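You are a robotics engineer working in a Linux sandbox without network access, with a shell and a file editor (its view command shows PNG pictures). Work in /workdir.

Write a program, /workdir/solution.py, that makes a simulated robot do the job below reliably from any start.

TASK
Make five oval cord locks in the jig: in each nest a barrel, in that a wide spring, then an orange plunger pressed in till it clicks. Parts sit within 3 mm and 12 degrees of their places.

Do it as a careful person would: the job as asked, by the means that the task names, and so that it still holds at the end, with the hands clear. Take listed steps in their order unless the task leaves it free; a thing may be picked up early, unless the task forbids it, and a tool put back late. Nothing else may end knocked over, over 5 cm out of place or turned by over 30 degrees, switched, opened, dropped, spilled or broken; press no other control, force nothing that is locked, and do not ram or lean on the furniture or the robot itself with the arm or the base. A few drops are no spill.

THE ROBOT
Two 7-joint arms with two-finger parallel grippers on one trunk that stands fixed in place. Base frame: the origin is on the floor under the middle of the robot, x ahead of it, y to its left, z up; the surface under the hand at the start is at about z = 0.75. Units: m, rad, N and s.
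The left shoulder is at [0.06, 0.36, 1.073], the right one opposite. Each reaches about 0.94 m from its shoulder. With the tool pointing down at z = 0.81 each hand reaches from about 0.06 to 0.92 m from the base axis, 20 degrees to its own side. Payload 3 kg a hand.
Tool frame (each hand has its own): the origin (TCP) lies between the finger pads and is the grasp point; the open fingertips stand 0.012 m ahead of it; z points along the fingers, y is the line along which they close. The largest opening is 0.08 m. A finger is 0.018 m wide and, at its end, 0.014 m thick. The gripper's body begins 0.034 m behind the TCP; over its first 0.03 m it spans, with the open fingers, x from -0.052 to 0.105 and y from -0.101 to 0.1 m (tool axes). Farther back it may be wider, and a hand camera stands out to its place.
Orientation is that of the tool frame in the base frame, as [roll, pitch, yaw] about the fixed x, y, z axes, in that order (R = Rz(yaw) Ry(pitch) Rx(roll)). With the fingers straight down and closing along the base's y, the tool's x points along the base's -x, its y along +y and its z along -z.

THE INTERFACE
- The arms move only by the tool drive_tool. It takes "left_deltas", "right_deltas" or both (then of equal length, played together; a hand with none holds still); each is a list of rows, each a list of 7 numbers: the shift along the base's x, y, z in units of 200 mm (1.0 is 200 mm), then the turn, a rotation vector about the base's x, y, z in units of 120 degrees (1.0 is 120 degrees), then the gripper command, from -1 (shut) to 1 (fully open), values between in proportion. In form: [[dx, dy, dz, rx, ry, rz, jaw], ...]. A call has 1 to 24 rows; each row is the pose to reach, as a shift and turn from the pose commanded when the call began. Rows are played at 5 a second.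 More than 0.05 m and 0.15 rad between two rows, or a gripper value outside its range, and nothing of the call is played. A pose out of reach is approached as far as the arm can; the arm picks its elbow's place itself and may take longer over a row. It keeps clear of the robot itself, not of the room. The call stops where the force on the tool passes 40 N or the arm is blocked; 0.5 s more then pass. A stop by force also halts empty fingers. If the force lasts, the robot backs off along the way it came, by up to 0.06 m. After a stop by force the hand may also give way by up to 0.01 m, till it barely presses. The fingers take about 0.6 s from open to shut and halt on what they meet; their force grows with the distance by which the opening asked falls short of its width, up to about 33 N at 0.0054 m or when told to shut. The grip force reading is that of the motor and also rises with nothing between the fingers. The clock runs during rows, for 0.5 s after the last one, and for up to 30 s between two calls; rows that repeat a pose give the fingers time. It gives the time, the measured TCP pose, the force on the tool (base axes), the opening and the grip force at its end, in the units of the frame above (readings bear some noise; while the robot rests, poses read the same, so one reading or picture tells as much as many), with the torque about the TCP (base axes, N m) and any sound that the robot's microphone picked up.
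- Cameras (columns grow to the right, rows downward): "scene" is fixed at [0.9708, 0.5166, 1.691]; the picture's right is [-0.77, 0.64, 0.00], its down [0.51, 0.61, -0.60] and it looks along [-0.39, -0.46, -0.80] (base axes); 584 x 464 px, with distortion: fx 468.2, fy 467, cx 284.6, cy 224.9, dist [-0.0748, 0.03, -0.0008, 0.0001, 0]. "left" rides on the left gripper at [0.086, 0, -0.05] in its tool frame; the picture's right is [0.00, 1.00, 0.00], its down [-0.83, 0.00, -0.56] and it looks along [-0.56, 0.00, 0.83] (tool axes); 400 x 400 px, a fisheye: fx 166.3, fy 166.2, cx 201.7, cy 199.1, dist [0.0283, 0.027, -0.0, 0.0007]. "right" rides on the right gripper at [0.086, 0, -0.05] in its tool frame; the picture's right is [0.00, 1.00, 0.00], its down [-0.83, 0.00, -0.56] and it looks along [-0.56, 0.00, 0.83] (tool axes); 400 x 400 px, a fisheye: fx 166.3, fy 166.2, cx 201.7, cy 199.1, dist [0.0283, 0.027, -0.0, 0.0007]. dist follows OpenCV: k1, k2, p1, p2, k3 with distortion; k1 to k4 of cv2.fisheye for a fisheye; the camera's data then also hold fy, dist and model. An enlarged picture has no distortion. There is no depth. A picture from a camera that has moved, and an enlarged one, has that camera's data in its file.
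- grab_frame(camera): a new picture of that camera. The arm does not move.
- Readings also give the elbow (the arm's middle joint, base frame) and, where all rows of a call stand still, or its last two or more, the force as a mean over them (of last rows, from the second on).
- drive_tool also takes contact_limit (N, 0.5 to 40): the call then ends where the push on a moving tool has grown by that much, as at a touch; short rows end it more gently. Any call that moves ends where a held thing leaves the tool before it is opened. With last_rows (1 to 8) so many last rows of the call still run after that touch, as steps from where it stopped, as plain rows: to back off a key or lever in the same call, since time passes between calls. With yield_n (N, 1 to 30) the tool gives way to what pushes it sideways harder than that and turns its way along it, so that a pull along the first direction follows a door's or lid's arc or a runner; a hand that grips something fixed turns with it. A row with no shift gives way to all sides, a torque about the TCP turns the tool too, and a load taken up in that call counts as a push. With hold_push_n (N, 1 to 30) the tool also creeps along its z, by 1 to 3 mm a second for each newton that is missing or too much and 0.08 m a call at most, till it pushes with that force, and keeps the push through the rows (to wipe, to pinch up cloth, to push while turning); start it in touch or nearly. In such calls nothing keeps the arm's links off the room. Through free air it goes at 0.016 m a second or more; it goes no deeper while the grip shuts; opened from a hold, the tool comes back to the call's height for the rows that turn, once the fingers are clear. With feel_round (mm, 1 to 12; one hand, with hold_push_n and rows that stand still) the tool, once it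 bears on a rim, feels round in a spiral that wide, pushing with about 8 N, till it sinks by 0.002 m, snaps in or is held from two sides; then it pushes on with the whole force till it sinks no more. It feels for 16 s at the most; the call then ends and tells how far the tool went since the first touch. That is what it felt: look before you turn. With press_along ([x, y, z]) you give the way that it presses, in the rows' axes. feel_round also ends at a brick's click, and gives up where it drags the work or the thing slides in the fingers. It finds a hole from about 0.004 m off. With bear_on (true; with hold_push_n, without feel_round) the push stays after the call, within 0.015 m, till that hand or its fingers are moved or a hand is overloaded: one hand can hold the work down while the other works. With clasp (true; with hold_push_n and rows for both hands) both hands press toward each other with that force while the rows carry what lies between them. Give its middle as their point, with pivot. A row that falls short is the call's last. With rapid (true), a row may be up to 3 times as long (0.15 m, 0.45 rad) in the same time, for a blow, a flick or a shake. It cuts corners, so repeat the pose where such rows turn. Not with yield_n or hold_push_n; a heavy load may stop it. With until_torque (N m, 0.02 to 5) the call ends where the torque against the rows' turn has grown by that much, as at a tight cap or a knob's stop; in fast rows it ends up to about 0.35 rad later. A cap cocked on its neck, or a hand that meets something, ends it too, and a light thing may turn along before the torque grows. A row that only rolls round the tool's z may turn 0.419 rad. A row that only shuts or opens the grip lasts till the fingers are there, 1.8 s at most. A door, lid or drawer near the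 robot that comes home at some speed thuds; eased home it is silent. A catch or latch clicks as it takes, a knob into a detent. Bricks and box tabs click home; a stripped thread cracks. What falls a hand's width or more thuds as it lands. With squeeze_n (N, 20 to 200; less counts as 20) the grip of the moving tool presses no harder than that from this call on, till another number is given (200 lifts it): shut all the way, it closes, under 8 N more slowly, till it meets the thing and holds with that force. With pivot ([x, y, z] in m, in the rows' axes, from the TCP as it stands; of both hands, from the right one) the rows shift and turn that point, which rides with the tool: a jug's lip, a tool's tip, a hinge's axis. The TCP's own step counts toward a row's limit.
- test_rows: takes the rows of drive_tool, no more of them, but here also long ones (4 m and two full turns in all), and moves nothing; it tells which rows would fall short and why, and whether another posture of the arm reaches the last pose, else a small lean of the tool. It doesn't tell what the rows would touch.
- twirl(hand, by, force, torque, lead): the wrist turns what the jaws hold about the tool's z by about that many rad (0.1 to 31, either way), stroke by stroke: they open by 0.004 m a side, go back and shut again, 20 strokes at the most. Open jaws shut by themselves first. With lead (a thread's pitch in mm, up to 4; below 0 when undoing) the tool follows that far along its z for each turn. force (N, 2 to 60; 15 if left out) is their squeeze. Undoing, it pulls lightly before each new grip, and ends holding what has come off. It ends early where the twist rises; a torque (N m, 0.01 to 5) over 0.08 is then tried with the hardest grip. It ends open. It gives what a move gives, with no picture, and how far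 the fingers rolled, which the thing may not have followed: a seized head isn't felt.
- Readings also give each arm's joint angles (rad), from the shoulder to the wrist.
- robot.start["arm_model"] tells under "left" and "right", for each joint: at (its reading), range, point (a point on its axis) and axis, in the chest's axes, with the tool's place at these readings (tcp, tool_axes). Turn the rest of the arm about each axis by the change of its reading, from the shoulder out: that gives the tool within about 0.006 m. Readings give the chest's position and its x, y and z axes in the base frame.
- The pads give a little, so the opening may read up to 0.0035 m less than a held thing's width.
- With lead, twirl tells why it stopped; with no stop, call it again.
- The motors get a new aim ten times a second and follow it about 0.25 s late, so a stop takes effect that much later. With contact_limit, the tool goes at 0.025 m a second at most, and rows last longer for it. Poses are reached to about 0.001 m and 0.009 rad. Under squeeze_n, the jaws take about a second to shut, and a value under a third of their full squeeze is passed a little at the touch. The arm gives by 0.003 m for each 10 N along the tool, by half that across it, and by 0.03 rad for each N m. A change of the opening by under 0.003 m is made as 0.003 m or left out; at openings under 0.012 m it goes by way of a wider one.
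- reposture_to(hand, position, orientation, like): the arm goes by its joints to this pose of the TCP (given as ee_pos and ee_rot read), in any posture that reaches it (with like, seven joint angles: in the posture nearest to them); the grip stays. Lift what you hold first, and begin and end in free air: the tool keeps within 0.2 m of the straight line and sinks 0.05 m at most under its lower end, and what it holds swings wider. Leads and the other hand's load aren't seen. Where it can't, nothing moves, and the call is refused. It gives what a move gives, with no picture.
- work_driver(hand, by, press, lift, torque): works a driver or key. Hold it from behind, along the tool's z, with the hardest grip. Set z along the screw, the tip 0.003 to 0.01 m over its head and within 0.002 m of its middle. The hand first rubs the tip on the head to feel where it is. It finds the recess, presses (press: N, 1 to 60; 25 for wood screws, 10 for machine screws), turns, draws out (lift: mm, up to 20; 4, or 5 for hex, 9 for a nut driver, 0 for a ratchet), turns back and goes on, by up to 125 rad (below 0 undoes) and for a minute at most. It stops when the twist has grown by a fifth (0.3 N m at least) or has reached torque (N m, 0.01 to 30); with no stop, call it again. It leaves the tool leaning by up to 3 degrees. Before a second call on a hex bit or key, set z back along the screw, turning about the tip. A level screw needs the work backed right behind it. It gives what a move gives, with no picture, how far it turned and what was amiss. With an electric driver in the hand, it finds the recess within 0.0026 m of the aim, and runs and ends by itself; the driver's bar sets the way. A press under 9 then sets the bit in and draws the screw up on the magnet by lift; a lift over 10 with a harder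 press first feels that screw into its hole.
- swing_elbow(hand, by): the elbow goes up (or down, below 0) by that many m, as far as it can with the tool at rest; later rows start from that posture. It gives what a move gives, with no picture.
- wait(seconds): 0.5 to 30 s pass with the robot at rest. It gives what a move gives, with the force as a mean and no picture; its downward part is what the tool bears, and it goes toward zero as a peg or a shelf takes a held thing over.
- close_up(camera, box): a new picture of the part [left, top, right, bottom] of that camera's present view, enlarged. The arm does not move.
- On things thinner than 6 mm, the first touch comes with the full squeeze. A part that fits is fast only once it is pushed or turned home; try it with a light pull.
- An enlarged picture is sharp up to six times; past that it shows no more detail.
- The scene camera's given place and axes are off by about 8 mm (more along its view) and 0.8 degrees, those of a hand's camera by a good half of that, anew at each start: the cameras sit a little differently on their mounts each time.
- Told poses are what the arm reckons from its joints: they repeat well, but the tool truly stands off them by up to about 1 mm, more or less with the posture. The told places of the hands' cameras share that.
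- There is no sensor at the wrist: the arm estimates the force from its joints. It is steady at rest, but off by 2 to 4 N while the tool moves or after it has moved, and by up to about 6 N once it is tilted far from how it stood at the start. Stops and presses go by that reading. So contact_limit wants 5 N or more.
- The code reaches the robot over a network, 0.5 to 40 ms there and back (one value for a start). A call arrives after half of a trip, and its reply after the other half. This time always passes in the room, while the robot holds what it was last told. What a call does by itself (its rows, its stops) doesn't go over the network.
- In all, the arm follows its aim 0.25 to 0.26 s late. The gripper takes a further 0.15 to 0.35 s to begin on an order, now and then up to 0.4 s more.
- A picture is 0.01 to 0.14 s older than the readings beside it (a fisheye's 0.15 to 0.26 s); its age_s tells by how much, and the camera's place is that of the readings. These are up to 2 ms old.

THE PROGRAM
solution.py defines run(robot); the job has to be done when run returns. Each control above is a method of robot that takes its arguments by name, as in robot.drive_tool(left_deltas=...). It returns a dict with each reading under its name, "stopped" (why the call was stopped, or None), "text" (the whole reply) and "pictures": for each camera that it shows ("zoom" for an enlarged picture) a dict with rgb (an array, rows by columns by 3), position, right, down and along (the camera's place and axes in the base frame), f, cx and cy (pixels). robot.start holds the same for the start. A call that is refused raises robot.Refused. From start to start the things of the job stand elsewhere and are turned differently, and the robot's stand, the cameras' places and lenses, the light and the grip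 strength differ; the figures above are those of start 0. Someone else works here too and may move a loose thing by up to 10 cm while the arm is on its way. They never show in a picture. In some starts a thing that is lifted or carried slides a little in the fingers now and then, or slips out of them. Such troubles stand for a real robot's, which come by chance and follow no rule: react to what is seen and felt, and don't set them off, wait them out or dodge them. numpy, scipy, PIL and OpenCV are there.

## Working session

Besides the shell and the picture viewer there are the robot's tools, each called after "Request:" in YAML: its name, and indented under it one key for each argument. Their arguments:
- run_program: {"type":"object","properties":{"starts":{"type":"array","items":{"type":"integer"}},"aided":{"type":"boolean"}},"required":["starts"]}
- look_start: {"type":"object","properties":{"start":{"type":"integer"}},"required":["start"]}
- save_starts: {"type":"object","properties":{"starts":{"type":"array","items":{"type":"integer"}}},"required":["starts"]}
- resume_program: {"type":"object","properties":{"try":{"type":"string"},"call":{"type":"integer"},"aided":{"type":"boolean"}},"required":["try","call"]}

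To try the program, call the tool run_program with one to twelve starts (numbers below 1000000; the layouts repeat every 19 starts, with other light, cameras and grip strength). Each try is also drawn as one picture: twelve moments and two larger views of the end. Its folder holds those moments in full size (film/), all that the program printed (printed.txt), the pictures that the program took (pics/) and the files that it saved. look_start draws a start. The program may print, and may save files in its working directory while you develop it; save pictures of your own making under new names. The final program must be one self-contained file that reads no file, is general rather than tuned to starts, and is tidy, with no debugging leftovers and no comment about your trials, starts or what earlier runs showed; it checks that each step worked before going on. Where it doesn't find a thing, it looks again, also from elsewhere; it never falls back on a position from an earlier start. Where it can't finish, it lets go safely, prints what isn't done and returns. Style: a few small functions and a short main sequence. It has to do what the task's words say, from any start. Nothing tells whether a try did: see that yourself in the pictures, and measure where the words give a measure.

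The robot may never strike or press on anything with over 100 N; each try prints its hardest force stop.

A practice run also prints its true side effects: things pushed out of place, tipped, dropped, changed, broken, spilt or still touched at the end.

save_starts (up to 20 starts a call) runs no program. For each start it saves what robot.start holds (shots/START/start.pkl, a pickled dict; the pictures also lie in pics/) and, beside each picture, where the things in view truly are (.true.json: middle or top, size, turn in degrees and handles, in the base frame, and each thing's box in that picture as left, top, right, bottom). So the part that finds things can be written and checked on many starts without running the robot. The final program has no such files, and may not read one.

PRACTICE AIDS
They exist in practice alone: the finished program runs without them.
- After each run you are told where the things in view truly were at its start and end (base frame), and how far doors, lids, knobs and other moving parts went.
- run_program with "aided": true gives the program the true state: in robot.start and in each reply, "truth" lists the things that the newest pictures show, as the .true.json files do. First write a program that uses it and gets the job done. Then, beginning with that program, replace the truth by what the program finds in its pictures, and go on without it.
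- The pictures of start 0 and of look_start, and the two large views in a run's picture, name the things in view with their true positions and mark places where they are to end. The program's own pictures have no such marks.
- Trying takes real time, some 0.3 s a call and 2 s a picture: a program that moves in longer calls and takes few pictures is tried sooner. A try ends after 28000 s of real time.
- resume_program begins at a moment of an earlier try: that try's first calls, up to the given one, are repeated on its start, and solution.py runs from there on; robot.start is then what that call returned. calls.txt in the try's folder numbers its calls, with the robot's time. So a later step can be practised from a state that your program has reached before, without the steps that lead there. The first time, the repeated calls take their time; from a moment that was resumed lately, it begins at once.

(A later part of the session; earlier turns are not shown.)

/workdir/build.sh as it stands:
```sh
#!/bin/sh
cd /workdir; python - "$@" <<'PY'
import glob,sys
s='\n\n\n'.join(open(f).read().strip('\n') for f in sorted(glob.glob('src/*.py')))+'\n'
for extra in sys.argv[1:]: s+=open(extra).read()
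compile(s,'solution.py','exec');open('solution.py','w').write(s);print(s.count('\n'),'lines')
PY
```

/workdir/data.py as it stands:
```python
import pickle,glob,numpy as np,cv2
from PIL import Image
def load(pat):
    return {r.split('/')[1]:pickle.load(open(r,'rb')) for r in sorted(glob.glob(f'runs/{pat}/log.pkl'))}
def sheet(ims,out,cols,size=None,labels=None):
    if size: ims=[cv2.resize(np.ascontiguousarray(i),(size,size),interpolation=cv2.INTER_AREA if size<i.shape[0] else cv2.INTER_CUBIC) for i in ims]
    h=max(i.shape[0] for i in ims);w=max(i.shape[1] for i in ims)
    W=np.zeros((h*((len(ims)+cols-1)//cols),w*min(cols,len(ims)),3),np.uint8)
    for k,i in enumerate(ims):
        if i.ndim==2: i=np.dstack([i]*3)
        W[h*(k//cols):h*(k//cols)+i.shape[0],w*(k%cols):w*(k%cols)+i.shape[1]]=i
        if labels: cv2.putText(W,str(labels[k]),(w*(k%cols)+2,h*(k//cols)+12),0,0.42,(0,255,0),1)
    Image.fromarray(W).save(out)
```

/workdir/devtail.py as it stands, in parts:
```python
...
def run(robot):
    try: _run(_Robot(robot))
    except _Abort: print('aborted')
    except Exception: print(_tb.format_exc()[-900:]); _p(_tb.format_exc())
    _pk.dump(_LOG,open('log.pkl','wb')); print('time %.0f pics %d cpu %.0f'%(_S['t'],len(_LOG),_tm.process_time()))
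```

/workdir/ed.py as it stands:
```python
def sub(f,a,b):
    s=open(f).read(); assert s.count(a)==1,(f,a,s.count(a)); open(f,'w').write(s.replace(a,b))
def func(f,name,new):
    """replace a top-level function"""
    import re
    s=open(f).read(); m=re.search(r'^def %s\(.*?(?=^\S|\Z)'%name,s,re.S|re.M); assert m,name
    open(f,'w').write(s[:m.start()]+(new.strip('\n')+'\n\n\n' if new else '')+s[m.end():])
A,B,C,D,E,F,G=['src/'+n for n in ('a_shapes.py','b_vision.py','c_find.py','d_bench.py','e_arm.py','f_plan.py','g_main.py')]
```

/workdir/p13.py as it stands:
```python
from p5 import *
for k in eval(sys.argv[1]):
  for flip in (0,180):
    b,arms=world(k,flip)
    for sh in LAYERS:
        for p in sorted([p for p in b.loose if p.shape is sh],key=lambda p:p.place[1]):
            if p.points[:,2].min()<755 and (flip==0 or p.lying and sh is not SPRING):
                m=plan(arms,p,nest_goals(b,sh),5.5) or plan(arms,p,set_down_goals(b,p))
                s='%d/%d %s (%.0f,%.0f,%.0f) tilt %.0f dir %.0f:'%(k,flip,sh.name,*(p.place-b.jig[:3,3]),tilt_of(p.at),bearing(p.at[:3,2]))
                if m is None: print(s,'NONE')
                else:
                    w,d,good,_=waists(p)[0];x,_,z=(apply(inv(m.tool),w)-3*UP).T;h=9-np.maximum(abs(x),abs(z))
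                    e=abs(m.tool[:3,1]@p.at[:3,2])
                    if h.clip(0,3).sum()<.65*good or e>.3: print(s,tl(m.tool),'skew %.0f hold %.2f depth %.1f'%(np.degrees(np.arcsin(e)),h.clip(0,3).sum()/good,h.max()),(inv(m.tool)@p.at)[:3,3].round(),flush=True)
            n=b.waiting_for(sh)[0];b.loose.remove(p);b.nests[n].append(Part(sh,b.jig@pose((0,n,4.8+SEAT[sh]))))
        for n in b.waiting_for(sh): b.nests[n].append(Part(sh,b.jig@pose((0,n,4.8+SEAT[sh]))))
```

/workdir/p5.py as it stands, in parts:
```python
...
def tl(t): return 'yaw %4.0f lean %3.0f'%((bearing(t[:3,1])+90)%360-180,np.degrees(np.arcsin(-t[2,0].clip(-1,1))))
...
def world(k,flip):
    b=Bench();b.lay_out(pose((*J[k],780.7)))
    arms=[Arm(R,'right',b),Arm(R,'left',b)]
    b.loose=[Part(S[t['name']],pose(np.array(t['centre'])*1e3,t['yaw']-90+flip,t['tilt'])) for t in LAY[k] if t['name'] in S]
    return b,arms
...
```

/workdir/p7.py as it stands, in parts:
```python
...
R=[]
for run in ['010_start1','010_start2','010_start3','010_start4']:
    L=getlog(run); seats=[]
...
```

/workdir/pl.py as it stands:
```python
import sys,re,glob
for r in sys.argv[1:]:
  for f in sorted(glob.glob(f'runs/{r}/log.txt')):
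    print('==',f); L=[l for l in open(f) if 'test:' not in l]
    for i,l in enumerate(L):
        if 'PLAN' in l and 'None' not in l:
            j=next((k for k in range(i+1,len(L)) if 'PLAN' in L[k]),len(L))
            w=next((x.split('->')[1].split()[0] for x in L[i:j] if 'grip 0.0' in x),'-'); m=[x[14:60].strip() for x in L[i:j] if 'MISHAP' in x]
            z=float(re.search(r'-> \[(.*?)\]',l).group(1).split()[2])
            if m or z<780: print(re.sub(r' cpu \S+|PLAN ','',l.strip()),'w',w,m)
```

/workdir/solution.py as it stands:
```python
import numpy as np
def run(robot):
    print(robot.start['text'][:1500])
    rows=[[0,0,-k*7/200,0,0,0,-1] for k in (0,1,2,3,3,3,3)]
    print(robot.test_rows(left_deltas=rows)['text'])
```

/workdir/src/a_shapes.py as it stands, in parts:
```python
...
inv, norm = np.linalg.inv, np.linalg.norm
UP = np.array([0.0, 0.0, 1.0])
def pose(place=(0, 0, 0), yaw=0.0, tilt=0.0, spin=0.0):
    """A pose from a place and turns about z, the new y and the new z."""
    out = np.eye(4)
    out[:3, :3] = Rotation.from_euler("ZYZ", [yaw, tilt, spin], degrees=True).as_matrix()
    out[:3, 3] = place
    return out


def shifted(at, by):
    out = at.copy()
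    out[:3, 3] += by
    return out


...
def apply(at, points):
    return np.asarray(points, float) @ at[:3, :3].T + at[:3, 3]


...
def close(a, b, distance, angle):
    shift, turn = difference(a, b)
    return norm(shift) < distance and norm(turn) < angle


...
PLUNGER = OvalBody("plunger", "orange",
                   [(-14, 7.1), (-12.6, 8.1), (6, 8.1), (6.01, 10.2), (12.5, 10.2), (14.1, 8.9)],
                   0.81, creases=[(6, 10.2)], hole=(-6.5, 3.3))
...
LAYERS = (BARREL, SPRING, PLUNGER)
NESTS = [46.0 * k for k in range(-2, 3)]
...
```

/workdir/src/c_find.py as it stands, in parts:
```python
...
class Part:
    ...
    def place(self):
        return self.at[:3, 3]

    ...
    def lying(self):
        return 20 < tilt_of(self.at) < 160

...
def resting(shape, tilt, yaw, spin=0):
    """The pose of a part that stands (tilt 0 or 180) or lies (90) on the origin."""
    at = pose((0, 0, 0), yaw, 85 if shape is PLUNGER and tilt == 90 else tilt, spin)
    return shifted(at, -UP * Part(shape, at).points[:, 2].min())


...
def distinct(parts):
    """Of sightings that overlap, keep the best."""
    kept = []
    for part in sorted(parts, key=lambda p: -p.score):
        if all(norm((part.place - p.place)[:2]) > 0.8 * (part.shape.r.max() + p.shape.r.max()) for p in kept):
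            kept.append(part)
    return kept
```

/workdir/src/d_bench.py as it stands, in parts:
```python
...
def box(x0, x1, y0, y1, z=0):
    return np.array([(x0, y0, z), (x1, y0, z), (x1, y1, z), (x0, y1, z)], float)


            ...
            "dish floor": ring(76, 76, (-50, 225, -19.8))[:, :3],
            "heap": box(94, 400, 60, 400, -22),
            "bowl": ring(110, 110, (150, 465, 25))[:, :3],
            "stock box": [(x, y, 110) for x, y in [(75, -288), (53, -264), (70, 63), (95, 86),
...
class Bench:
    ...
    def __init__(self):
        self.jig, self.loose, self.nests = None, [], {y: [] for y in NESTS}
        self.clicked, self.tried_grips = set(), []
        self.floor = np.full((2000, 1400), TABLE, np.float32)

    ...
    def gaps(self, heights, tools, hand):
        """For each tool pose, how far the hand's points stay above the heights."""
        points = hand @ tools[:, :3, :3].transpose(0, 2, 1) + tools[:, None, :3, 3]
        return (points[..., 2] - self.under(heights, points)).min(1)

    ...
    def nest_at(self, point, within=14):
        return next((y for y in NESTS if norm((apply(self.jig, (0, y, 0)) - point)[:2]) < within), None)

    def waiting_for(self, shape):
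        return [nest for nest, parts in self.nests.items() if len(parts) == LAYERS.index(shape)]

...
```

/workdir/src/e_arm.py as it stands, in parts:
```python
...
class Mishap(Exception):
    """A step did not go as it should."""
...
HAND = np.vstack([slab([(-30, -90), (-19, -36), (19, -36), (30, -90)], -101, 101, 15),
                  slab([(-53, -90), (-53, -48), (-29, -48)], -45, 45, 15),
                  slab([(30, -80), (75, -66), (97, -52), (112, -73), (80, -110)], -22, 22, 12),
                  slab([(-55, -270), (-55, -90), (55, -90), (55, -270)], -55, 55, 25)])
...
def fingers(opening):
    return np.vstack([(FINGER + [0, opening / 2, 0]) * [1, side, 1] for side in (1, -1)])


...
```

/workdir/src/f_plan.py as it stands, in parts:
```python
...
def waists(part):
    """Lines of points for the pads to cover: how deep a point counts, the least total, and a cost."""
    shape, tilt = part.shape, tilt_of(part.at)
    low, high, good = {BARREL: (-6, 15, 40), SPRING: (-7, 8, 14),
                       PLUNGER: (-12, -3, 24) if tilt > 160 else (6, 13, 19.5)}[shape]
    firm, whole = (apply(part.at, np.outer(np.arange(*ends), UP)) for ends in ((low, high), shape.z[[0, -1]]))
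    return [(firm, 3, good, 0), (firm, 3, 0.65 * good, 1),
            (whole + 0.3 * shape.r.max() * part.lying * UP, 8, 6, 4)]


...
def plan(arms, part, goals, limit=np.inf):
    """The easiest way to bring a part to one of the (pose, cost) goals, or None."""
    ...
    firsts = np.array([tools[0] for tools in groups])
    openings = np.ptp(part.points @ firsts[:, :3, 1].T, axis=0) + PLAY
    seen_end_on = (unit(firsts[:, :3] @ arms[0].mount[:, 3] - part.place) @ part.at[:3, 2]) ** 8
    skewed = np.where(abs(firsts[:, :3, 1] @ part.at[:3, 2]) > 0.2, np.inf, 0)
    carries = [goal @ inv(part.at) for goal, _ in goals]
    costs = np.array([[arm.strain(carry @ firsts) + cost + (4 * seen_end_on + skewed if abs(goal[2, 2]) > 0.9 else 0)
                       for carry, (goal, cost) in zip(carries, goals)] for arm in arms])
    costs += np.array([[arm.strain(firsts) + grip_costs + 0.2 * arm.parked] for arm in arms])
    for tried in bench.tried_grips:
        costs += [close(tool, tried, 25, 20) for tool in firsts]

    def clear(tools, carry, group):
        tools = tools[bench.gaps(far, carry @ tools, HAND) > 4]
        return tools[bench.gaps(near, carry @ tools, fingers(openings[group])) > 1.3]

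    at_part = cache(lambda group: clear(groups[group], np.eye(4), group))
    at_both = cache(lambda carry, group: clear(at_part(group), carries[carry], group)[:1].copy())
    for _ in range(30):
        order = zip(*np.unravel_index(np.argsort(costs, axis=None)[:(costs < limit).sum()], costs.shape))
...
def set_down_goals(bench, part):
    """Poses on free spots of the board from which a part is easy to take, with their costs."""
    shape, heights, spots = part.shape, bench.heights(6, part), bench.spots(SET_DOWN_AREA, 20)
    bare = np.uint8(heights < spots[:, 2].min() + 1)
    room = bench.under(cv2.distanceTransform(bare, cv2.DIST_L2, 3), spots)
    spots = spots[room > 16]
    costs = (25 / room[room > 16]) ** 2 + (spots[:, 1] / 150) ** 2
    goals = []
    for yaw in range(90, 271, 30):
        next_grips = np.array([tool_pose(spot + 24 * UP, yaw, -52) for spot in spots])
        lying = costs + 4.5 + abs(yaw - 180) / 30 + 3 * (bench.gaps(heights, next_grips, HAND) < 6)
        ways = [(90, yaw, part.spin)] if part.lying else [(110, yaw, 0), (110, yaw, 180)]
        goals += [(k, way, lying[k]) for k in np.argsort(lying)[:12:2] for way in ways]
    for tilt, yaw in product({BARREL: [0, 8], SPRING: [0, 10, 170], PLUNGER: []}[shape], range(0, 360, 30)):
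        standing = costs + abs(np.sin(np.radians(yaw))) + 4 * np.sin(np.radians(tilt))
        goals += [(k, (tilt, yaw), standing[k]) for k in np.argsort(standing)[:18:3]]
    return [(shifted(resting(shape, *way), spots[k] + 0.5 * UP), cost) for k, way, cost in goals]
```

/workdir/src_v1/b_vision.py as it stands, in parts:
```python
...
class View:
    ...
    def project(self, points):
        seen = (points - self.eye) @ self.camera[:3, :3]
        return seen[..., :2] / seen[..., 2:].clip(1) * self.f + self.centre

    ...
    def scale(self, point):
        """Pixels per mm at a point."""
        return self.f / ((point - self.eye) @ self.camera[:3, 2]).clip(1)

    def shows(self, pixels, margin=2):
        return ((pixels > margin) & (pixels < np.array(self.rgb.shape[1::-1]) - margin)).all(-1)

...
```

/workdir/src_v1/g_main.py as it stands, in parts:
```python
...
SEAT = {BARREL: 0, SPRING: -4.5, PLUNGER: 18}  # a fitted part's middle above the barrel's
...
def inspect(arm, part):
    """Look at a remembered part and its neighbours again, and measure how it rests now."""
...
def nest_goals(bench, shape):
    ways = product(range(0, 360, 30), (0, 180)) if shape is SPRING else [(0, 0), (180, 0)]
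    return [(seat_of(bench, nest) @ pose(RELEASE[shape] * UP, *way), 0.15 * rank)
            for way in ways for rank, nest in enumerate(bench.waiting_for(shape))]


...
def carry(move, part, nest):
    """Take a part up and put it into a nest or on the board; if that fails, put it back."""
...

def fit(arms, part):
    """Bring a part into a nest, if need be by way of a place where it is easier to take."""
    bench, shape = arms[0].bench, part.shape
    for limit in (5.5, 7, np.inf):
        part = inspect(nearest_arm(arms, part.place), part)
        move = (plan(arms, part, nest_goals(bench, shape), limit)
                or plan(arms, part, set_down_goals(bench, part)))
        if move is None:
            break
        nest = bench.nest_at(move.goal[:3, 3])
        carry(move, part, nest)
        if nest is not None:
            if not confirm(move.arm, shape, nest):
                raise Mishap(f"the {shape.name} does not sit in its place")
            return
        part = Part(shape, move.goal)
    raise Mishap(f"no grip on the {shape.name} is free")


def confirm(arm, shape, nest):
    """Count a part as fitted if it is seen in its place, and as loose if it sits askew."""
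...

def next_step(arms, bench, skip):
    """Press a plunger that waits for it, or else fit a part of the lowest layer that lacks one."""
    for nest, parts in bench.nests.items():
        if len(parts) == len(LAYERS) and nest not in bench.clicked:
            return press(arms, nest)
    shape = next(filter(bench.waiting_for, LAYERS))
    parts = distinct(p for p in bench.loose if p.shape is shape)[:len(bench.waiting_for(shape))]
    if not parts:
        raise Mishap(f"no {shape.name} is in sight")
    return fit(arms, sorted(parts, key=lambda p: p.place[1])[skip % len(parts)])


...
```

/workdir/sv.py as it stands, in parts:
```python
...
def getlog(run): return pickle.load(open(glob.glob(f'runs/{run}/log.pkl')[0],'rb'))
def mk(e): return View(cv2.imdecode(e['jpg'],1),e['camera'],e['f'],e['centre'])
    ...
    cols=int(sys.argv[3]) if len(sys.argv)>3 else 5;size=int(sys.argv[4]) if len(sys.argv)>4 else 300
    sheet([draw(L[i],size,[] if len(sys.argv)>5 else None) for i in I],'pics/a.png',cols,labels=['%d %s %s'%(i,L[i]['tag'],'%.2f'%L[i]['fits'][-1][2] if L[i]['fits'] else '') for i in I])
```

```bash
cd /workdir && python - <<'E'
from ed import *
sub(F,'''    return [(firm, 3, good, 0), (firm, 3, 0.65 * good, 1),
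            (whole + 0.3 * shape.r.max() * part.lying * UP, 8, 6, 4)]''','''    return [(firm, 3, good, 0), (firm, 3, 0.65 * good, 1), (whole, 8, 30, 4.5), (whole, 8, 6, 8)]''')
E
export OMP_NUM_THREADS=1 OPENBLAS_NUM_THREADS=1; (python p13.py "range(9)" > /tmp/a.txt & python p13.py "range(9,19)" > /tmp/b.txt; wait; cat /tmp/a.txt /tmp/b.txt)
```

```text
0/0 plunger (-187,-292,-22) tilt 84 dir -106: yaw  179 lean   0 skew 74 hold 1.08 depth 4.3 [ 2. -0.  9.]
0/180 plunger (-187,-292,-22) tilt 84 dir 74: yaw   -1 lean   0 skew 74 hold 1.08 depth 4.3 [-1. -0.  9.]
3/0 plunger (-197,-2,-24) tilt 85 dir 71: yaw  -19 lean   0 skew 85 hold 1.08 depth 4.3 [ 0. -0.  9.]
3/180 plunger (-182,-169,-18) tilt 114 dir 27: yaw   27 lean -15 skew 0 hold 0.00 depth -3.9 [-7.  0. 10.]
3/180 plunger (-197,-2,-24) tilt 85 dir -109: yaw   41 lean   0 skew 30 hold 1.05 depth 4.3 [-12.   1.   9.]
4/0 spring (62,137,-24) tilt 0 dir -0: yaw  -43 lean   5 skew 0 hold 0.45 depth 3.1 [-0. -0. 16.]
5/0 plunger (-192,-275,-24) tilt 85 dir -82: yaw -172 lean   0 skew 85 hold 1.08 depth 4.3 [ 0. -0.  9.]
5/180 barrel (89,199,-21) tilt 92 dir -3: yaw  177 lean  -5 skew 0 hold 0.34 depth 5.5 [9. 0. 5.]
5/180 plunger (-192,-275,-24) tilt 85 dir 98: yaw    8 lean   0 skew 85 hold 1.08 depth 4.3 [ 0. -0.  9.]
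6/0 plunger (-196,-284,-22) tilt 84 dir 79: yaw  -11 lean   0 skew 84 hold 1.08 depth 4.3 [-0. -0.  9.]
6/180 plunger (-196,-284,-22) tilt 84 dir -101: yaw  169 lean   0 skew 84 hold 1.08 depth 4.3 [ 0. -0.  9.]
7/180 plunger (-183,-304,-19) tilt 114 dir -15: yaw  -15 lean -15 skew 0 hold 0.00 depth -5.9 [-9. -0. 10.]
8/0 plunger (-193,-198,-22) tilt 84 dir -44: yaw -179 lean   0 skew 45 hold 1.08 depth 4.3 [-5. -1.  9.]
9/0 plunger (-188,-302,-22) tilt 84 dir 54: yaw   -6 lean   0 skew 59 hold 0.69 depth 3.5 [-3. -0.  9.]
9/0 plunger (-190,-150,-23) tilt 85 dir -48: yaw  177 lean  15 skew 45 hold 1.08 depth 5.7 [-2. -1.  8.]
10/0 plunger (-192,-284,-24) tilt 85 dir -73: yaw -163 lean   0 skew 85 hold 1.08 depth 4.3 [ 4. -0.  9.]
10/0 plunger (-185,36,-22) tilt 84 dir -90: NONE
10/0 plunger (-191,58,-23) tilt 85 dir 50: yaw    5 lean -25 skew 45 hold 1.08 depth 5.0 [ 1. -1. 10.]
10/180 plunger (-192,-284,-24) tilt 85 dir 107: yaw   17 lean   0 skew 85 hold 1.08 depth 4.3 [-4. -0.  9.]
10/180 plunger (-185,36,-22) tilt 84 dir 90: NONE
12/0 plunger (-200,-197,-24) tilt 85 dir -76: yaw -166 lean   0 skew 85 hold 1.08 depth 4.3 [-0. -0.  9.]
12/180 plunger (-200,-197,-24) tilt 85 dir 104: yaw   14 lean   0 skew 85 hold 1.08 depth 4.3 [ 0. -0.  9.]
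13/0 barrel (85,151,-21) tilt 92 dir 3: yaw  168 lean -20 skew 15 hold 0.24 depth 3.9 [10.  0. 10.]
14/0 plunger (-187,-31,-24) tilt 85 dir 104: yaw   -1 lean   0 skew 74 hold 1.08 depth 4.3 [-2. -0.  9.]
14/180 plunger (-187,-31,-24) tilt 85 dir -76: yaw  179 lean   0 skew 74 hold 1.08 depth 4.3 [ 1. -0.  9.]
18/0 barrel (91,188,-21) tilt 92 dir -15: yaw  180 lean -15 skew 15 hold 0.25 depth 3.6 [10. -0. 10.]
```

```bash
cd /workdir && cat > p14.py <<'E'
from sv import *
ims=[]
for run in ['012_start5','012_start13','010_start4','012_start0']:
    L=getlog(run); jig=[f[1] for e in L for f in e['fits'] if f[0]=='JIG'][-1]
    X,Y=np.meshgrid(np.arange(50,150,1/3),np.arange(70,330,1/3));P=apply(jig,np.dstack([X,Y,0*X-24]))
    out=np.zeros(X.shape+(3,),np.uint8);best=np.zeros(X.shape)
    for e in L:
        if ('survey' in e['tag'] or 'inspect' in e['tag']) and e['point'][0]>jig[0,3] and e['point'][1]>jig[1,3]+50:
            v=mk(e);u=v.project(P).astype(np.float32);q=v.shows(u)*v.scale(P)*(v.scale(P)<4)
            m=q>best;out[m]=cv2.remap(v.rgb,u,None,cv2.INTER_CUBIC)[m];best=np.maximum(q,best)
    out=(255*(out/255)**.6).astype(np.uint8)
    for x in (90,100,110): out[::6,(x-50)*3]=(0,255,0)
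    for y in range(100,330,50): cv2.putText(out,str(y),(0,(y-70)*3),0,.4,(0,255,0))
    ims.append(out)
sheet(ims,'pics/a.png',4)
E
python p14.py
```

```text
(no output)
```

View /workdir/pics/a.png

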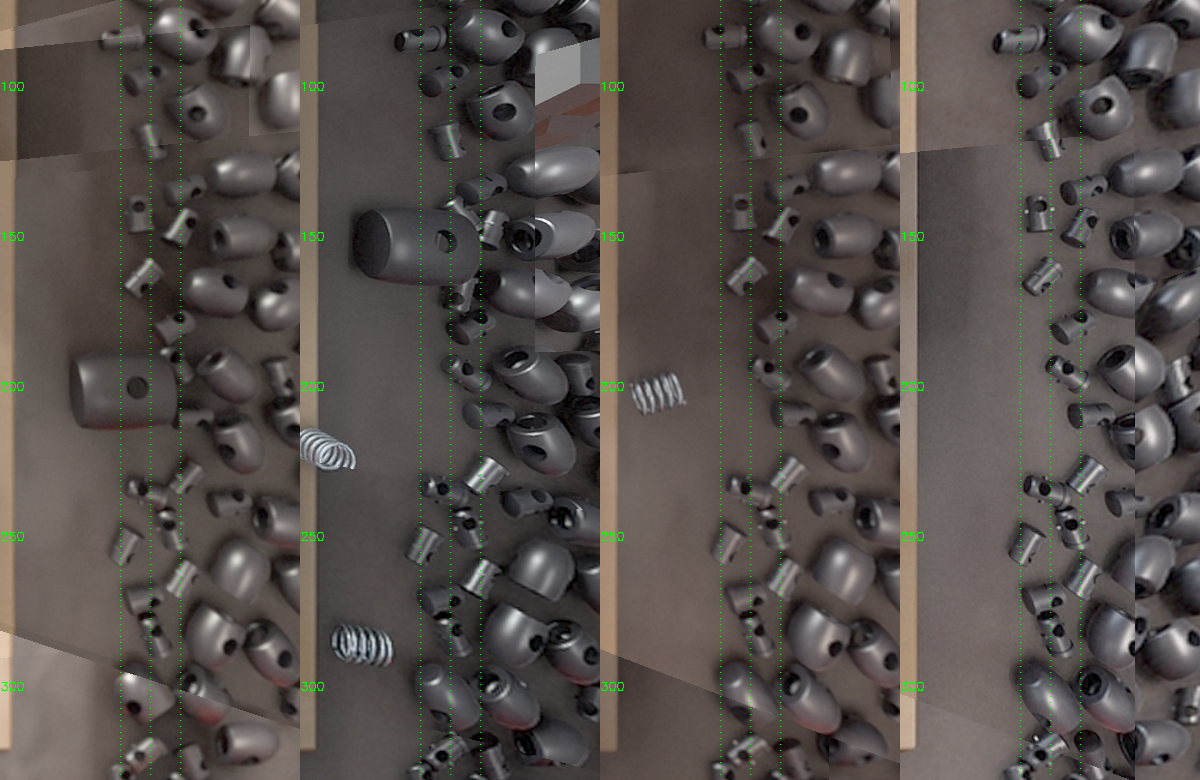

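```bash
cd /workdir && python - <<'E'
from ed import *
sub(D,'''            "heap": box(94, 400, 60, 400, -22),
''','''            "fringe of the heap": box(94, 400, 60, 400, -22),
            "heap": box(110, 400, 60, 400, -14),
''')
sub(D,'self.clicked, self.tried_grips = set(), []','self.clicked, self.setbacks = set(), []')
sub(F,'''    for tried in bench.tried_grips:
        costs += [close(tool, tried, 25, 20) for tool in firsts]
''','''    for failed in bench.setbacks:
        costs += [1.5 * close(tool, failed, 25, 20) + close(tool @ pose(spin=180), failed, 25, 20)
                  for tool in firsts]
''')
sub(G,'''    arm.bench.tried_grips.append(move.tool)
''','')
sub(G,'''    except Exception:
''','''    except Exception:
        move.arm.bench.setbacks.append(move.tool)
''')
func(G,'fit','''
def fit(arms, part):
    """Bring a part into a nest, if need be by way of a place where it is easier to take."""
    bench, shape = arms[0].bench, part.shape
    for limit in (5.5, 7, np.inf):
        move = (plan(arms, part, nest_goals(bench, shape), limit)
                or plan(arms, part, set_down_goals(bench, part)))
        if move is None:
            break
        nest = bench.nest_at(move.goal[:3, 3])
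        carry(move, part, nest)
        if nest is None:
            part = inspect(arms, Part(shape, move.goal))
        elif confirm(move.arm, shape, nest):
            return
        if part is None or nest is not None:
            raise Mishap(f"the {shape.name} does not sit where it was put")
    bench.setbacks.append(part.at)
    raise Mishap(f"no grip on the {shape.name} is free")
''')
func(G,'choose','''
def choose(arms, bench, shape):
    """The next loose part of a shape, measured: first any on the jig, last those that gave trouble."""
    def turn(part):
        trouble = sum(norm(at[:3, 3] - part.place) < 20 for at in bench.setbacks)
        return trouble, part.place[2] < bench.jig[2, 3], part.place[1]

    for _ in range(6):
        parts = distinct(p for p in bench.loose if p.shape is shape)[:len(bench.waiting_for(shape))]
        if parts and (part := inspect(arms, min(parts, key=turn))):
            return part
    raise Mishap(f"no {shape.name} is in sight")
''')
sub(G,'def next_step(arms, bench, skip):','def next_step(arms, bench):')
sub(G,'LAYERS)), skip))','LAYERS))))')
sub(G,'next_step(arms, bench, failures // 2)','next_step(arms, bench)')
E
export OMP_NUM_THREADS=1 OPENBLAS_NUM_THREADS=1; (python p13.py "[5,12]" > /tmp/a.txt & python p13.py "[13,18]" > /tmp/b.txt; wait; cat /tmp/a.txt /tmp/b.txt); grep -v test: runs/012_start8/log.txt | awk '$1>740 && $1<850' | cut -c1-170
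```

```text
5/0 plunger (-192,-275,-24) tilt 85 dir -82: yaw -172 lean   0 skew 85 hold 1.08 depth 4.3 [ 0. -0.  9.]
5/180 barrel (89,199,-21) tilt 92 dir -3: yaw  177 lean  -5 skew 0 hold 0.34 depth 5.5 [9. 0. 5.]
5/180 plunger (-192,-275,-24) tilt 85 dir 98: yaw    8 lean   0 skew 85 hold 1.08 depth 4.3 [ 0. -0.  9.]
12/0 plunger (-200,-197,-24) tilt 85 dir -76: yaw -166 lean   0 skew 85 hold 1.08 depth 4.3 [-0. -0.  9.]
12/180 plunger (-200,-197,-24) tilt 85 dir 104: yaw   14 lean   0 skew 85 hold 1.08 depth 4.3 [ 0. -0.  9.]
13/0 barrel (85,151,-21) tilt 92 dir 3: yaw  168 lean -20 skew 15 hold 0.24 depth 3.9 [10.  0. 10.]
18/0 barrel (91,188,-21) tilt 92 dir -15: yaw  180 lean -15 skew 15 hold 0.25 depth 3.6 [10. -0. 10.]
 743.0 PLAN plunger (442,-318) tilt 84 cpu 1.2 right yaw 22 lean -20 -> [524.8 -60.3 769.3] yaw -71 tilt 85 yaw -90 lean -20 held [-6.3  0.1  9.9]
 747.1   fit #115 pick/carry PLUNGER 0.90 [ 442.7 -317.7  759.3] yaw 45 tilt 84 err [0.7 0.3 0.3] yaw -1 tilt -0
 750.1   lower left 0.3
 752.1   grip 0.0 -> 27.3 [ 0.   0.3  0.1  2.5 -0.2  0.6 -0.1]
 763.0   lower left 0.5
 764.9   grip 33.3 -> 33.4 [0.3 0.5 0.3 2.2 0.7 0.2 1.4]
 776.9   fit #117 inspect PLUNGER 0.73 [525.7 -59.6 768.4] yaw 113 tilt 84 err [ 0.7 -0.6  0.4] yaw -0 tilt -0
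 776.9 PLAN plunger (526,-60) tilt 84 cpu 0.5 None
 776.9 PLAN plunger (526,-60) tilt 84 cpu 0.8 right yaw 0 lean 0 -> [484.8 -20.3 769.3] yaw -72 tilt 85 yaw 0 lean 1 held [-8.9  0.   9. ]
 781.8   fit #118 pick/carry PLUNGER 0.76 [525.7 -59.6 768.3] yaw -68 tilt 84 err [ 0.7 -0.6  0.3] yaw -1 tilt -0
 784.9   lower left 0.2
 786.8   grip 0.0 -> 15.1 [ 0.4  0.5  0.1  2.2 -0.1  0.4  0.7]
 793.8   lower left -0.2
 795.7   grip 21.1 -> 21.2 [ 0.5  0.5  0.1  2.2 -0.2  0.4  0.8]
 804.9   fit #120 inspect PLUNGER 0.86 [485.6 -29.9 766.7] yaw -83 tilt 85 err [0.6 0.1 0.7] yaw 0 tilt -0
 804.9 PLAN plunger (486,-30) tilt 85 cpu 0.6 right yaw -174 lean -55 -> [ 635.8 -119.8  805.8] yaw 90 tilt 0 yaw -9 lean 30 held [-0.5  0.  13.8]
 815.4   fit #121 pick/carry PLUNGER 0.90 [485.1 -30.  766.6] yaw -83 tilt 85 err [ 0.1 -0.   0.6] yaw 0 tilt -0
 818.4   lower left -0.1
 820.3   grip 0.0 -> 18.9 [ 0.6  0.5  0.2  2.3 -2.3  0.8 -0.3]
 831.1   fit #122 insert/carry SUNK[BARREL] 0.80 [ 635.9 -119.8  785.8] yaw 90 tilt 0 err [0.9 0.2 0.8] yaw -1 tilt 0
 831.1   fit #123 see_held/insert PLUNGER 0.84 [ 635.8 -119.6  838.9] yaw 90 tilt 0 err [ 0.8 -0.6  0.9] yaw 0 tilt 0
 833.5   fit #124 see_held/insert PLUNGER 0.82 [ 635.9 -119.4  817.7] yaw 90 tilt 0 err [ 0.9 -0.4  0.7] yaw -1 tilt 0
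 838.9   lower left 0.1
 840.6   grip 25.1 -> 25.2 [ 1.   0.7 -0.6  2.2 -0.1 -0.1  0.8]
 848.8   fit #126 see_fitted SUNK[PLUNGER] 0.64 [ 635.  -119.4  804.6] yaw 90 tilt 1 err [ 0.  -0.4  0.6] yaw -1 tilt 1
```

```bash
cd /workdir && python - <<'E'
from ed import *
sub(F,'''        ways = [(90, yaw, part.spin)] if part.lying else [(110, yaw, 0), (110, yaw, 180)]
        goals += [(k, way, lying[k]) for k in np.argsort(lying)[:12:2] for way in ways]
''','''        ways = [(90, part.spin), (90, part.spin / 3)] if part.lying else [(110, 0), (110, 180)]
        goals += [(k, (tilt, yaw, spin), lying[k] + 3 * np.sin(np.radians(spin)) ** 2)
                  for k in np.argsort(lying)[:12:2] for tilt, spin in ways]
''')
E
cat > p15.py <<'E'
from p5 import *
for k in (8,5,13):
  for spin in (90,70,50):
   for done in (0,4):
    b,arms=world(k,0); b.loose=[]
    for i,n in enumerate(NESTS): b.nests[n]=[Part(sh,b.jig@pose((0,n,4.8+SEAT[sh]))) for sh in LAYERS[:2+(i<done)]]
    p=Part(PLUNGER,shifted(resting(PLUNGER,90,180,spin),apply(b.jig,(-150,20,-22))));b.loose=[p];s='%d spin %d:'%(k,spin)
    for leg,limit in enumerate((7,np.inf)):
        m=plan(arms,p,nest_goals(b,PLUNGER),limit) or plan(arms,p,set_down_goals(b,p))
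        if m is None: s+=' NONE';break
        s+=' | %s %s -> %s'%(m.arm.side[0],tl(m.tool),tl(m.goal@inv(p.at)@m.tool))+' y%s'%(m.tool[:3,1]@p.at[:3,:3]).round(1)
        if b.nest_at(m.goal[:3,3]) is not None: break
        p.at=m.goal;s+=' spin %.0f'%p.spin
    else: s+=' LOOP'
    print(s)
E
python p15.py
```

```text
Still running in the background as job /tmp/bash_jobs.1000/35c7a8b8d387 (pid 4647).
```

```bash
cd /workdir && cat /tmp/bash_jobs.1000/35c7a8b8d387/stdout; kill -- -$(cat /tmp/bash_jobs.1000/35c7a8b8d387/pid); uptime; ps aux --sort=-%cpu | head -5 | cut -c1-150
```

```text
 10:42:03 up  5:23,  0 users,  load average: 1.00, 0.97, 0.74
USER       PID %CPU %MEM    VSZ   RSS TTY      STAT START   TIME COMMAND
agent     4651 90.1  0.0      0     0 ?        Z    10:29  11:15 [python3.13] <defunct>
root        50  0.4  0.0      0     0 ?        S    05:18   1:30 [kswapd0]
root         1  0.3  0.3  65336 13040 ?        S<Ll 05:18   1:06 /process_api --firecracker-init --addr 0.0.0.0:2024 --max-ws-buffer-size 32768 --bloc
```

```bash
cd /workdir && python - <<'E'
from ed import *
sub(F,'''        tools = tools[bench.gaps(far, carry @ tools, HAND) > 4]
        return tools[bench.gaps(near, carry @ tools, fingers(openings[group])) > 1.3]
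''','''        tips = fingers(openings[group])
        for heights, points, least in ((near, tips[::13], 1.3), (far, HAND[::29], 4),  # a quick sift first
                                       (near, tips, 1.3), (far, HAND, 4)):
            if len(tools):
                tools = tools[bench.gaps(heights, carry @ tools, points) > least]
        return tools
''')
E
sed -i 's/    print(s)/    print(s,"%.0f"%(time.time()-t0),flush=True)/; s/    b,arms=world(k,0); b.loose=\[\]/    b,arms=world(k,0); b.loose=[];t0=time.time()/' p15.py; OMP_NUM_THREADS=1 timeout 300 python p15.py
```

```text
8 spin 90: NONE 31
8 spin 90: NONE 24
8 spin 70: | r yaw   90 lean -25 -> yaw   86 lean  21 y[ 0.  -0.1  1. ] spin 23 | r yaw  180 lean -45 -> yaw  -23 lean  40 y[0.4 0.9 0. ] 4
8 spin 70: | r yaw   90 lean -25 -> yaw   86 lean  21 y[ 0.  -0.1  1. ] spin 23 | r yaw  180 lean -45 -> yaw  -23 lean  40 y[0.4 0.9 0. ] 3
8 spin 50: | r yaw  180 lean -35 -> yaw  -50 lean  50 y[0.8 0.6 0. ] 1
8 spin 50: | r yaw  180 lean -45 -> yaw  -50 lean  40 y[0.8 0.6 0. ] 1
5 spin 90: NONE 25
5 spin 90: NONE 23
5 spin 70: | r yaw   90 lean -25 -> yaw   86 lean  21 y[ 0.  -0.1  1. ] spin 23 | r yaw  180 lean -45 -> yaw  -23 lean  40 y[0.4 0.9 0. ] 3
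5 spin 70: | r yaw   90 lean -25 -> yaw   86 lean  21 y[ 0.  -0.1  1. ] spin 23 | r yaw  180 lean -40 -> yaw  -23 lean  45 y[0.4 0.9 0. ] 3
5 spin 50: | r yaw  180 lean -35 -> yaw  -50 lean  50 y[0.8 0.6 0. ] 1
5 spin 50: | r yaw  180 lean -45 -> yaw  -50 lean  40 y[0.8 0.6 0. ] 1
13 spin 90: NONE 18
13 spin 90: NONE 17
13 spin 70: | r yaw   90 lean -20 -> yaw   86 lean  26 y[ 0.  -0.1  1. ] spin 23 | r yaw  180 lean -40 -> yaw  -23 lean  45 y[0.4 0.9 0. ] 3
13 spin 70: | r yaw   90 lean -20 -> yaw   86 lean  26 y[ 0.  -0.1  1. ] spin 23 | r yaw  180 lean -40 -> yaw  -23 lean  45 y[0.4 0.9 0. ] 5
13 spin 50: | r yaw  180 lean -35 -> yaw  -50 lean  50 y[0.8 0.6 0. ] 1
13 spin 50: | l yaw  180 lean -40 -> yaw  -50 lean  45 y[0.8 0.6 0. ] 1
```

```bash
cd /workdir && ./build.sh devtail.py && cp -r src src_v2
```

```text
1238 lines
```

Request:
run_program:
  starts: [5,9,10,11,13,18]
  aided: true

```text
start 5: the program ran to its end; ended at 1702 s after 714 calls; force stops 0; side effects: none; picture: runs/014_start5/film.png
truly, at the start (base frame, m): oval barrel middle [0.475, -0.112, 0.76], turned -86.0 degrees; wide spring middle [0.491, 0.089, 0.756], turned -105.0 degrees; oval barrel middle [0.774, 0.129, 0.76], turned -93.0 degrees; wide spring middle [0.561, -0.095, 0.766], turned 20.0 degrees; oval barrel middle [0.642, 0.112, 0.775], turned -100.0 degrees; wide spring middle [0.521, 0.216, 0.766], turned 109.0 degrees; oval barrel middle [0.529, -0.194, 0.773], turned 32.0 degrees; wide spring middle [0.537, 0.176, 0.766], turned 49.0 degrees; oval barrel middle [0.605, -0.033, 0.773], turned -80.0 degrees; wide spring middle [0.727, 0.094, 0.766], turned -94.0 degrees; oval plunger middle [0.53, -0.15, 0.766], turned 39.0 degrees; oval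 plunger middle [0.636, -0.349, 0.766], turned -116.0 degrees; oval plunger middle [0.493, -0.345, 0.757], turned 8.0 degrees; oval plunger middle [0.571, -0.205, 0.766], turned 45.0 degrees; oval plunger middle [0.586, -0.157, 0.766], turned 4.0 degrees; cord lock leaflet middle [0.784, -0.544, 0.883], turned -166.0 degrees
truly, at the end (base frame, m): oval barrel middle [0.685, -0.024, 0.785], turned 90.0 degrees; oval barrel middle [0.685, -0.116, 0.785], turned 96.0 degrees; oval barrel middle [0.685, -0.07, 0.785], turned -90.0 degrees; wide spring middle [0.685, 0.023, 0.781], turned 25.0 degrees; oval barrel middle [0.685, -0.162, 0.785], turned -89.0 degrees; oval barrel middle [0.686, 0.023, 0.785], turned -89.0 degrees; oval plunger middle [0.685, -0.024, 0.803], turned 90.0 degrees; oval plunger middle [0.686, 0.023, 0.803], turned 90.0 degrees; oval plunger middle [0.685, -0.162, 0.803], turned 92.0 degrees; oval plunger middle [0.685, -0.116, 0.803], turned 94.0 degrees; oval plunger middle [0.685, -0.07, 0.803], turned 94.0 degrees; tall cupboard left door middle [0.358, -0.851, 0.956], turned to 0.0 degrees (shut 0.0, open 100.0)
truly, parts that move: tall cupboard left door turns from 0 (shut) to 100 (open) degrees: 0 at the start, 0 to 0 on the way, 0 at the end
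Looking again: the barrel does not sit where it was put.
Looking again: no grip on the barrel is free.
Looking again: the plunger does not go in.
All five cord locks are made.
time 1702 pics 218 cpu 427

start 9: the program ran to its end; ended at 1395 s after 582 calls; force stops 0; side effects: none; picture: runs/014_start9/film.png
truly, at the start (base frame, m): oval barrel middle [0.625, -0.124, 0.773], turned 111.0 degrees; wide spring middle [0.636, -0.168, 0.766], turned 35.0 degrees; oval barrel middle [0.52, 0.237, 0.773], turned 99.0 degrees; wide spring middle [0.501, 0.142, 0.756], turned -84.0 degrees; oval barrel middle [0.699, -0.287, 0.773], turned 22.0 degrees; wide spring middle [0.717, 0.289, 0.766], turned -156.0 degrees; oval barrel middle [0.676, -0.178, 0.773], turned 74.0 degrees; wide spring middle [0.66, 0.148, 0.768], turned -108.0 degrees; oval barrel middle [0.513, -0.098, 0.773], turned 122.0 degrees; wide spring middle [0.545, 0.181, 0.766], turned -43.0 degrees; oval plunger middle [0.65, -0.229, 0.766], turned 56.0 degrees; oval plunger middle [0.63, 0.037, 0.766], turned -26.0 degrees; oval plunger middle [0.497, -0.322, 0.759], turned 144.0 degrees; oval plunger middle [0.566, -0.084, 0.766], turned 173.0 degrees; oval plunger middle [0.495, -0.17, 0.758], turned 42.0 degrees; nest jig middle [0.685, -0.02, 0.77], turned -90.0 degrees
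truly, at the end (base frame, m): oval barrel middle [0.686, -0.02, 0.785], turned 92.0 degrees; wide spring middle [0.686, -0.112, 0.781], turned 26.0 degrees; oval barrel middle [0.685, 0.072, 0.785], turned 90.0 degrees; wide spring middle [0.686, -0.065, 0.781], turned 13.0 degrees; oval barrel middle [0.686, -0.111, 0.785], turned -90.0 degrees; wide spring middle [0.685, 0.072, 0.781], turned 109.0 degrees; oval barrel middle [0.686, -0.065, 0.785], turned 91.0 degrees; wide spring middle [0.685, -0.02, 0.781], turned 157.0 degrees; oval barrel middle [0.684, 0.026, 0.785], turned 90.0 degrees; wide spring middle [0.685, 0.027, 0.781], turned -70.0 degrees; oval plunger middle [0.686, -0.065, 0.803], turned -88.0 degrees; oval plunger middle [0.685, 0.072, 0.803], turned 90.0 degrees; oval plunger middle [0.686, -0.111, 0.803], turned 90.0 degrees; oval plunger middle [0.684, 0.026, 0.803], turned 89.0 degrees; oval plunger middle [0.686, -0.02, 0.803], turned 92.0 degrees; tall cupboard left door middle [0.358, -0.801, 0.956], turned to 0.0 degrees (shut 0.0, open 100.0)
truly, parts that move: tall cupboard left door turns from 0 (shut) to 100 (open) degrees: 0 at the start, 0 to 0 on the way, 0 at the end
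Looking again: the right hand did not arrive (stopped in row 14 (right hand): the held thing left the tool; the commanded pose is now the measured one).
All five cord locks are made.
time 1395 pics 176 cpu 289

start 10: the program ran to its end; ended at 1430 s after 594 calls; force stops 0; side effects: none; picture: runs/014_start10/film.png
truly, at the start (base frame, m): oval barrel middle [0.554, 0.039, 0.773], turned -83.0 degrees; wide spring middle [0.767, 0.202, 0.756], turned 93.0 degrees; oval barrel middle [0.517, -0.184, 0.773], turned -3.0 degrees; wide spring middle [0.526, 0.077, 0.766], turned 162.0 degrees; oval barrel middle [0.547, -0.346, 0.773], turned -124.0 degrees; wide spring middle [0.597, 0.284, 0.757], turned -18.0 degrees; oval barrel middle [0.581, -0.146, 0.773], turned 45.0 degrees; wide spring middle [0.581, 0.078, 0.766], turned 165.0 degrees; oval barrel middle [0.533, -0.145, 0.773], turned -24.0 degrees; wide spring middle [0.728, 0.078, 0.766], turned 171.0 degrees; oval plunger middle [0.597, -0.018, 0.766], turned -179.0 degrees; oval plunger middle [0.493, -0.354, 0.757], turned 17.0 degrees; oval plunger middle [0.494, -0.012, 0.758], turned 140.0 degrees; oval plunger middle [0.5, -0.034, 0.759], turned 0.0 degrees; oval plunger middle [0.628, -0.088, 0.766], turned -100.0 degrees; cord lock barrel middle [0.736, 0.302, 0.758], turned -149.0 degrees
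truly, at the end (base frame, m): oval barrel middle [0.685, 0.023, 0.785], turned -90.0 degrees; wide spring middle [0.684, 0.023, 0.781], turned 145.0 degrees; oval barrel middle [0.686, -0.116, 0.785], turned -89.0 degrees; wide spring middle [0.684, -0.161, 0.781], turned 47.0 degrees; oval barrel middle [0.685, -0.162, 0.785], turned -88.0 degrees; wide spring middle [0.685, -0.023, 0.781], turned -128.0 degrees; oval barrel middle [0.685, -0.069, 0.785], turned -89.0 degrees; oval barrel middle [0.685, -0.023, 0.785], turned -89.0 degrees; oval plunger middle [0.685, -0.023, 0.803], turned 90.0 degrees; oval plunger middle [0.685, -0.162, 0.803], turned 92.0 degrees; oval plunger middle [0.685, 0.023, 0.803], turned 90.0 degrees; oval plunger middle [0.685, -0.069, 0.803], turned 89.0 degrees; oval plunger middle [0.686, -0.116, 0.803], turned 89.0 degrees; tall cupboard left door middle [0.358, -0.851, 0.956], turned to 0.0 degrees (shut 0.0, open 100.0)
truly, parts that move: tall cupboard left door turns from 0 (shut) to 100 (open) degrees: 0 at the start, 0 to 0 on the way, 0 at the end
Looking again: the left hand did not arrive (stopped in row 9 (left hand): the held thing left the tool; the commanded pose is now the measured one).
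All five cord locks are made.
time 1430 pics 179 cpu 299

start 11: the program ran to its end; ended at 1374 s after 590 calls; force stops 0; side effects: none; picture: runs/014_start11/film.png
truly, at the start (base frame, m): oval barrel middle [0.518, -0.234, 0.76], turned 97.0 degrees; wide spring middle [0.663, -0.006, 0.766], turned -50.0 degrees; oval barrel middle [0.519, 0.149, 0.76], turned -87.0 degrees; oval barrel middle [0.565, -0.169, 0.773], turned 52.0 degrees; wide spring middle [0.659, 0.213, 0.757], turned -130.0 degrees; oval barrel middle [0.606, 0.04, 0.773], turned -135.0 degrees; wide spring middle [0.579, -0.07, 0.766], turned -169.0 degrees; oval barrel middle [0.52, -0.433, 0.762], turned -97.0 degrees; oval plunger middle [0.736, -0.364, 0.766], turned 7.0 degrees; oval plunger middle [0.652, -0.185, 0.766], turned -62.0 degrees; oval plunger middle [0.678, -0.132, 0.766], turned -131.0 degrees; oval plunger middle [0.685, -0.32, 0.766], turned 127.0 degrees; oval plunger middle [0.611, -0.11, 0.766], turned 125.0 degrees; cord lock barrel middle [0.786, 0.252, 0.758], turned -149.0 degrees; cord lock barrel middle [0.833, 0.181, 0.758], turned 144.0 degrees; cord lock barrel middle [0.826, 0.251, 0.758], turned 106.0 degrees
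truly, at the end (base frame, m): oval barrel middle [0.736, -0.166, 0.785], turned -89.0 degrees; wide spring middle [0.735, -0.167, 0.781], turned -57.0 degrees; oval barrel middle [0.734, -0.028, 0.785], turned 90.0 degrees; oval barrel middle [0.734, -0.12, 0.785], turned -89.0 degrees; wide spring middle [0.736, -0.075, 0.781], turned 121.0 degrees; oval barrel middle [0.736, -0.074, 0.785], turned 90.0 degrees; wide spring middle [0.736, -0.213, 0.781], turned 88.0 degrees; oval barrel middle [0.736, -0.213, 0.785], turned 90.0 degrees; wide spring middle [0.734, -0.028, 0.781], turned 166.0 degrees; oval plunger middle [0.736, -0.213, 0.803], turned 89.0 degrees; oval plunger middle [0.736, -0.166, 0.803], turned 91.0 degrees; oval plunger middle [0.736, -0.074, 0.803], turned 91.0 degrees; oval plunger middle [0.734, -0.12, 0.803], turned 91.0 degrees; oval plunger middle [0.734, -0.028, 0.803], turned 89.0 degrees
Looking again: no grip on the spring is free.
All five cord locks are made.
time 1374 pics 176 cpu 314

start 13: the program ran to its end; ended at 1241 s after 544 calls; force stops 0; side effects: none; picture: runs/014_start13/film.png
truly, at the start (base frame, m): oval barrel middle [0.638, -0.023, 0.773], turned 69.0 degrees; wide spring middle [0.702, 0.17, 0.768], turned 79.0 degrees; oval barrel middle [0.751, 0.215, 0.775], turned -159.0 degrees; oval barrel middle [0.87, 0.131, 0.76], turned 93.0 degrees; oval barrel middle [0.719, -0.086, 0.773], turned 57.0 degrees; oval barrel middle [0.624, -0.272, 0.773], turned -3.0 degrees; wide spring middle [0.602, -0.008, 0.757], turned 98.0 degrees; oval plunger middle [0.701, -0.263, 0.766], turned 174.0 degrees; oval plunger middle [0.619, -0.143, 0.766], turned 2.0 degrees; oval plunger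 middle [0.703, -0.198, 0.766], turned 78.0 degrees; oval plunger middle [0.644, -0.18, 0.766], turned -21.0 degrees; oval plunger middle [0.708, -0.158, 0.766], turned 75.0 degrees; cord lock leaflet middle [0.872, -0.492, 0.883], turned -166.0 degrees; cord lock board middle [0.725, -0.02, 0.759], turned -90.0 degrees; cord lock barrel middle [0.836, 0.352, 0.758], turned -149.0 degrees; nest jig middle [0.785, -0.02, 0.77], turned -90.0 degrees
truly, at the end (base frame, m): oval barrel middle [0.785, 0.072, 0.785], turned 89.0 degrees; wide spring middle [0.785, 0.072, 0.781], turned 92.0 degrees; oval barrel middle [0.785, -0.066, 0.785], turned 91.0 degrees; oval barrel middle [0.786, 0.026, 0.785], turned 90.0 degrees; oval barrel middle [0.785, -0.019, 0.785], turned 90.0 degrees; wide spring middle [0.785, 0.027, 0.781], turned 60.0 degrees; oval barrel middle [0.785, -0.111, 0.785], turned -90.0 degrees; wide spring middle [0.786, -0.113, 0.781], turned 107.0 degrees; oval plunger middle [0.785, -0.111, 0.803], turned 85.0 degrees; oval plunger middle [0.785, 0.072, 0.803], turned 88.0 degrees; oval plunger middle [0.785, -0.066, 0.803], turned 92.0 degrees; oval plunger middle [0.785, -0.019, 0.803], turned 90.0 degrees; oval plunger middle [0.786, 0.026, 0.803], turned 91.0 degrees; tall cupboard left door middle [0.458, -0.801, 0.956], turned to 0.0 degrees (shut 0.0, open 100.0)
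truly, parts that move: tall cupboard left door turns from 0 (shut) to 100 (open) degrees: 0 at the start, 0 to 0 on the way, 0 at the end
All five cord locks are made.
time 1241 pics 153 cpu 216

start 18: the program ran to its end; ended at 1527 s after 612 calls; force stops 0; side effects: none; picture: runs/014_start18/film.png
truly, at the start (base frame, m): oval barrel middle [0.634, -0.179, 0.773], turned 155.0 degrees; wide spring middle [0.618, 0.09, 0.766], turned -177.0 degrees; oval barrel middle [0.542, -0.154, 0.773], turned -142.0 degrees; wide spring middle [0.734, 0.225, 0.766], turned -46.0 degrees; oval barrel middle [0.776, 0.168, 0.76], turned 75.0 degrees; wide spring middle [0.523, 0.264, 0.766], turned -101.0 degrees; oval barrel middle [0.468, 0.011, 0.76], turned -93.0 degrees; wide spring middle [0.523, 0.128, 0.766], turned -72.0 degrees; oval barrel middle [0.557, -0.314, 0.773], turned 136.0 degrees; wide spring middle [0.551, 0.128, 0.766], turned 116.0 degrees; oval plunger middle [0.544, 0.081, 0.766], turned -66.0 degrees; oval plunger middle [0.647, -0.3, 0.766], turned -58.0 degrees; oval plunger middle [0.534, -0.1, 0.766], turned -53.0 degrees; oval plunger middle [0.516, -0.203, 0.766], turned 124.0 degrees; oval plunger middle [0.705, -0.224, 0.766], turned -74.0 degrees; cord lock barrel middle [0.736, 0.352, 0.758], turned -149.0 degrees
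truly, at the end (base frame, m): oval barrel middle [0.686, -0.066, 0.785], turned -90.0 degrees; wide spring middle [0.685, -0.111, 0.781], turned 63.0 degrees; oval barrel middle [0.686, -0.021, 0.785], turned 91.0 degrees; wide spring middle [0.685, 0.027, 0.781], turned -35.0 degrees; oval barrel middle [0.686, 0.072, 0.785], turned 90.0 degrees; wide spring middle [0.686, 0.071, 0.781], turned 162.0 degrees; oval barrel middle [0.685, 0.027, 0.785], turned 90.0 degrees; wide spring middle [0.685, -0.022, 0.781], turned -141.0 degrees; oval barrel middle [0.685, -0.112, 0.785], turned 90.0 degrees; wide spring middle [0.685, -0.066, 0.781], turned 48.0 degrees; oval plunger middle [0.685, 0.027, 0.803], turned 90.0 degrees; oval plunger middle [0.686, -0.066, 0.803], turned 89.0 degrees; oval plunger middle [0.685, -0.112, 0.803], turned 91.0 degrees; oval plunger middle [0.686, -0.021, 0.803], turned 90.0 degrees; oval plunger middle [0.686, 0.072, 0.803], turned 89.0 degrees; tall cupboard left door middle [0.358, -0.801, 0.956], turned to 0.0 degrees (shut 0.0, open 100.0)
truly, parts that move: tall cupboard left door turns from 0 (shut) to 100 (open) degrees: 0 at the start, 0 to 0 on the way, 0 at the end
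Looking again: no barrel is in sight.
Looking again: the fingers met something beside the plunger.
All five cord locks are made.
time 1527 pics 187 cpu 361
```

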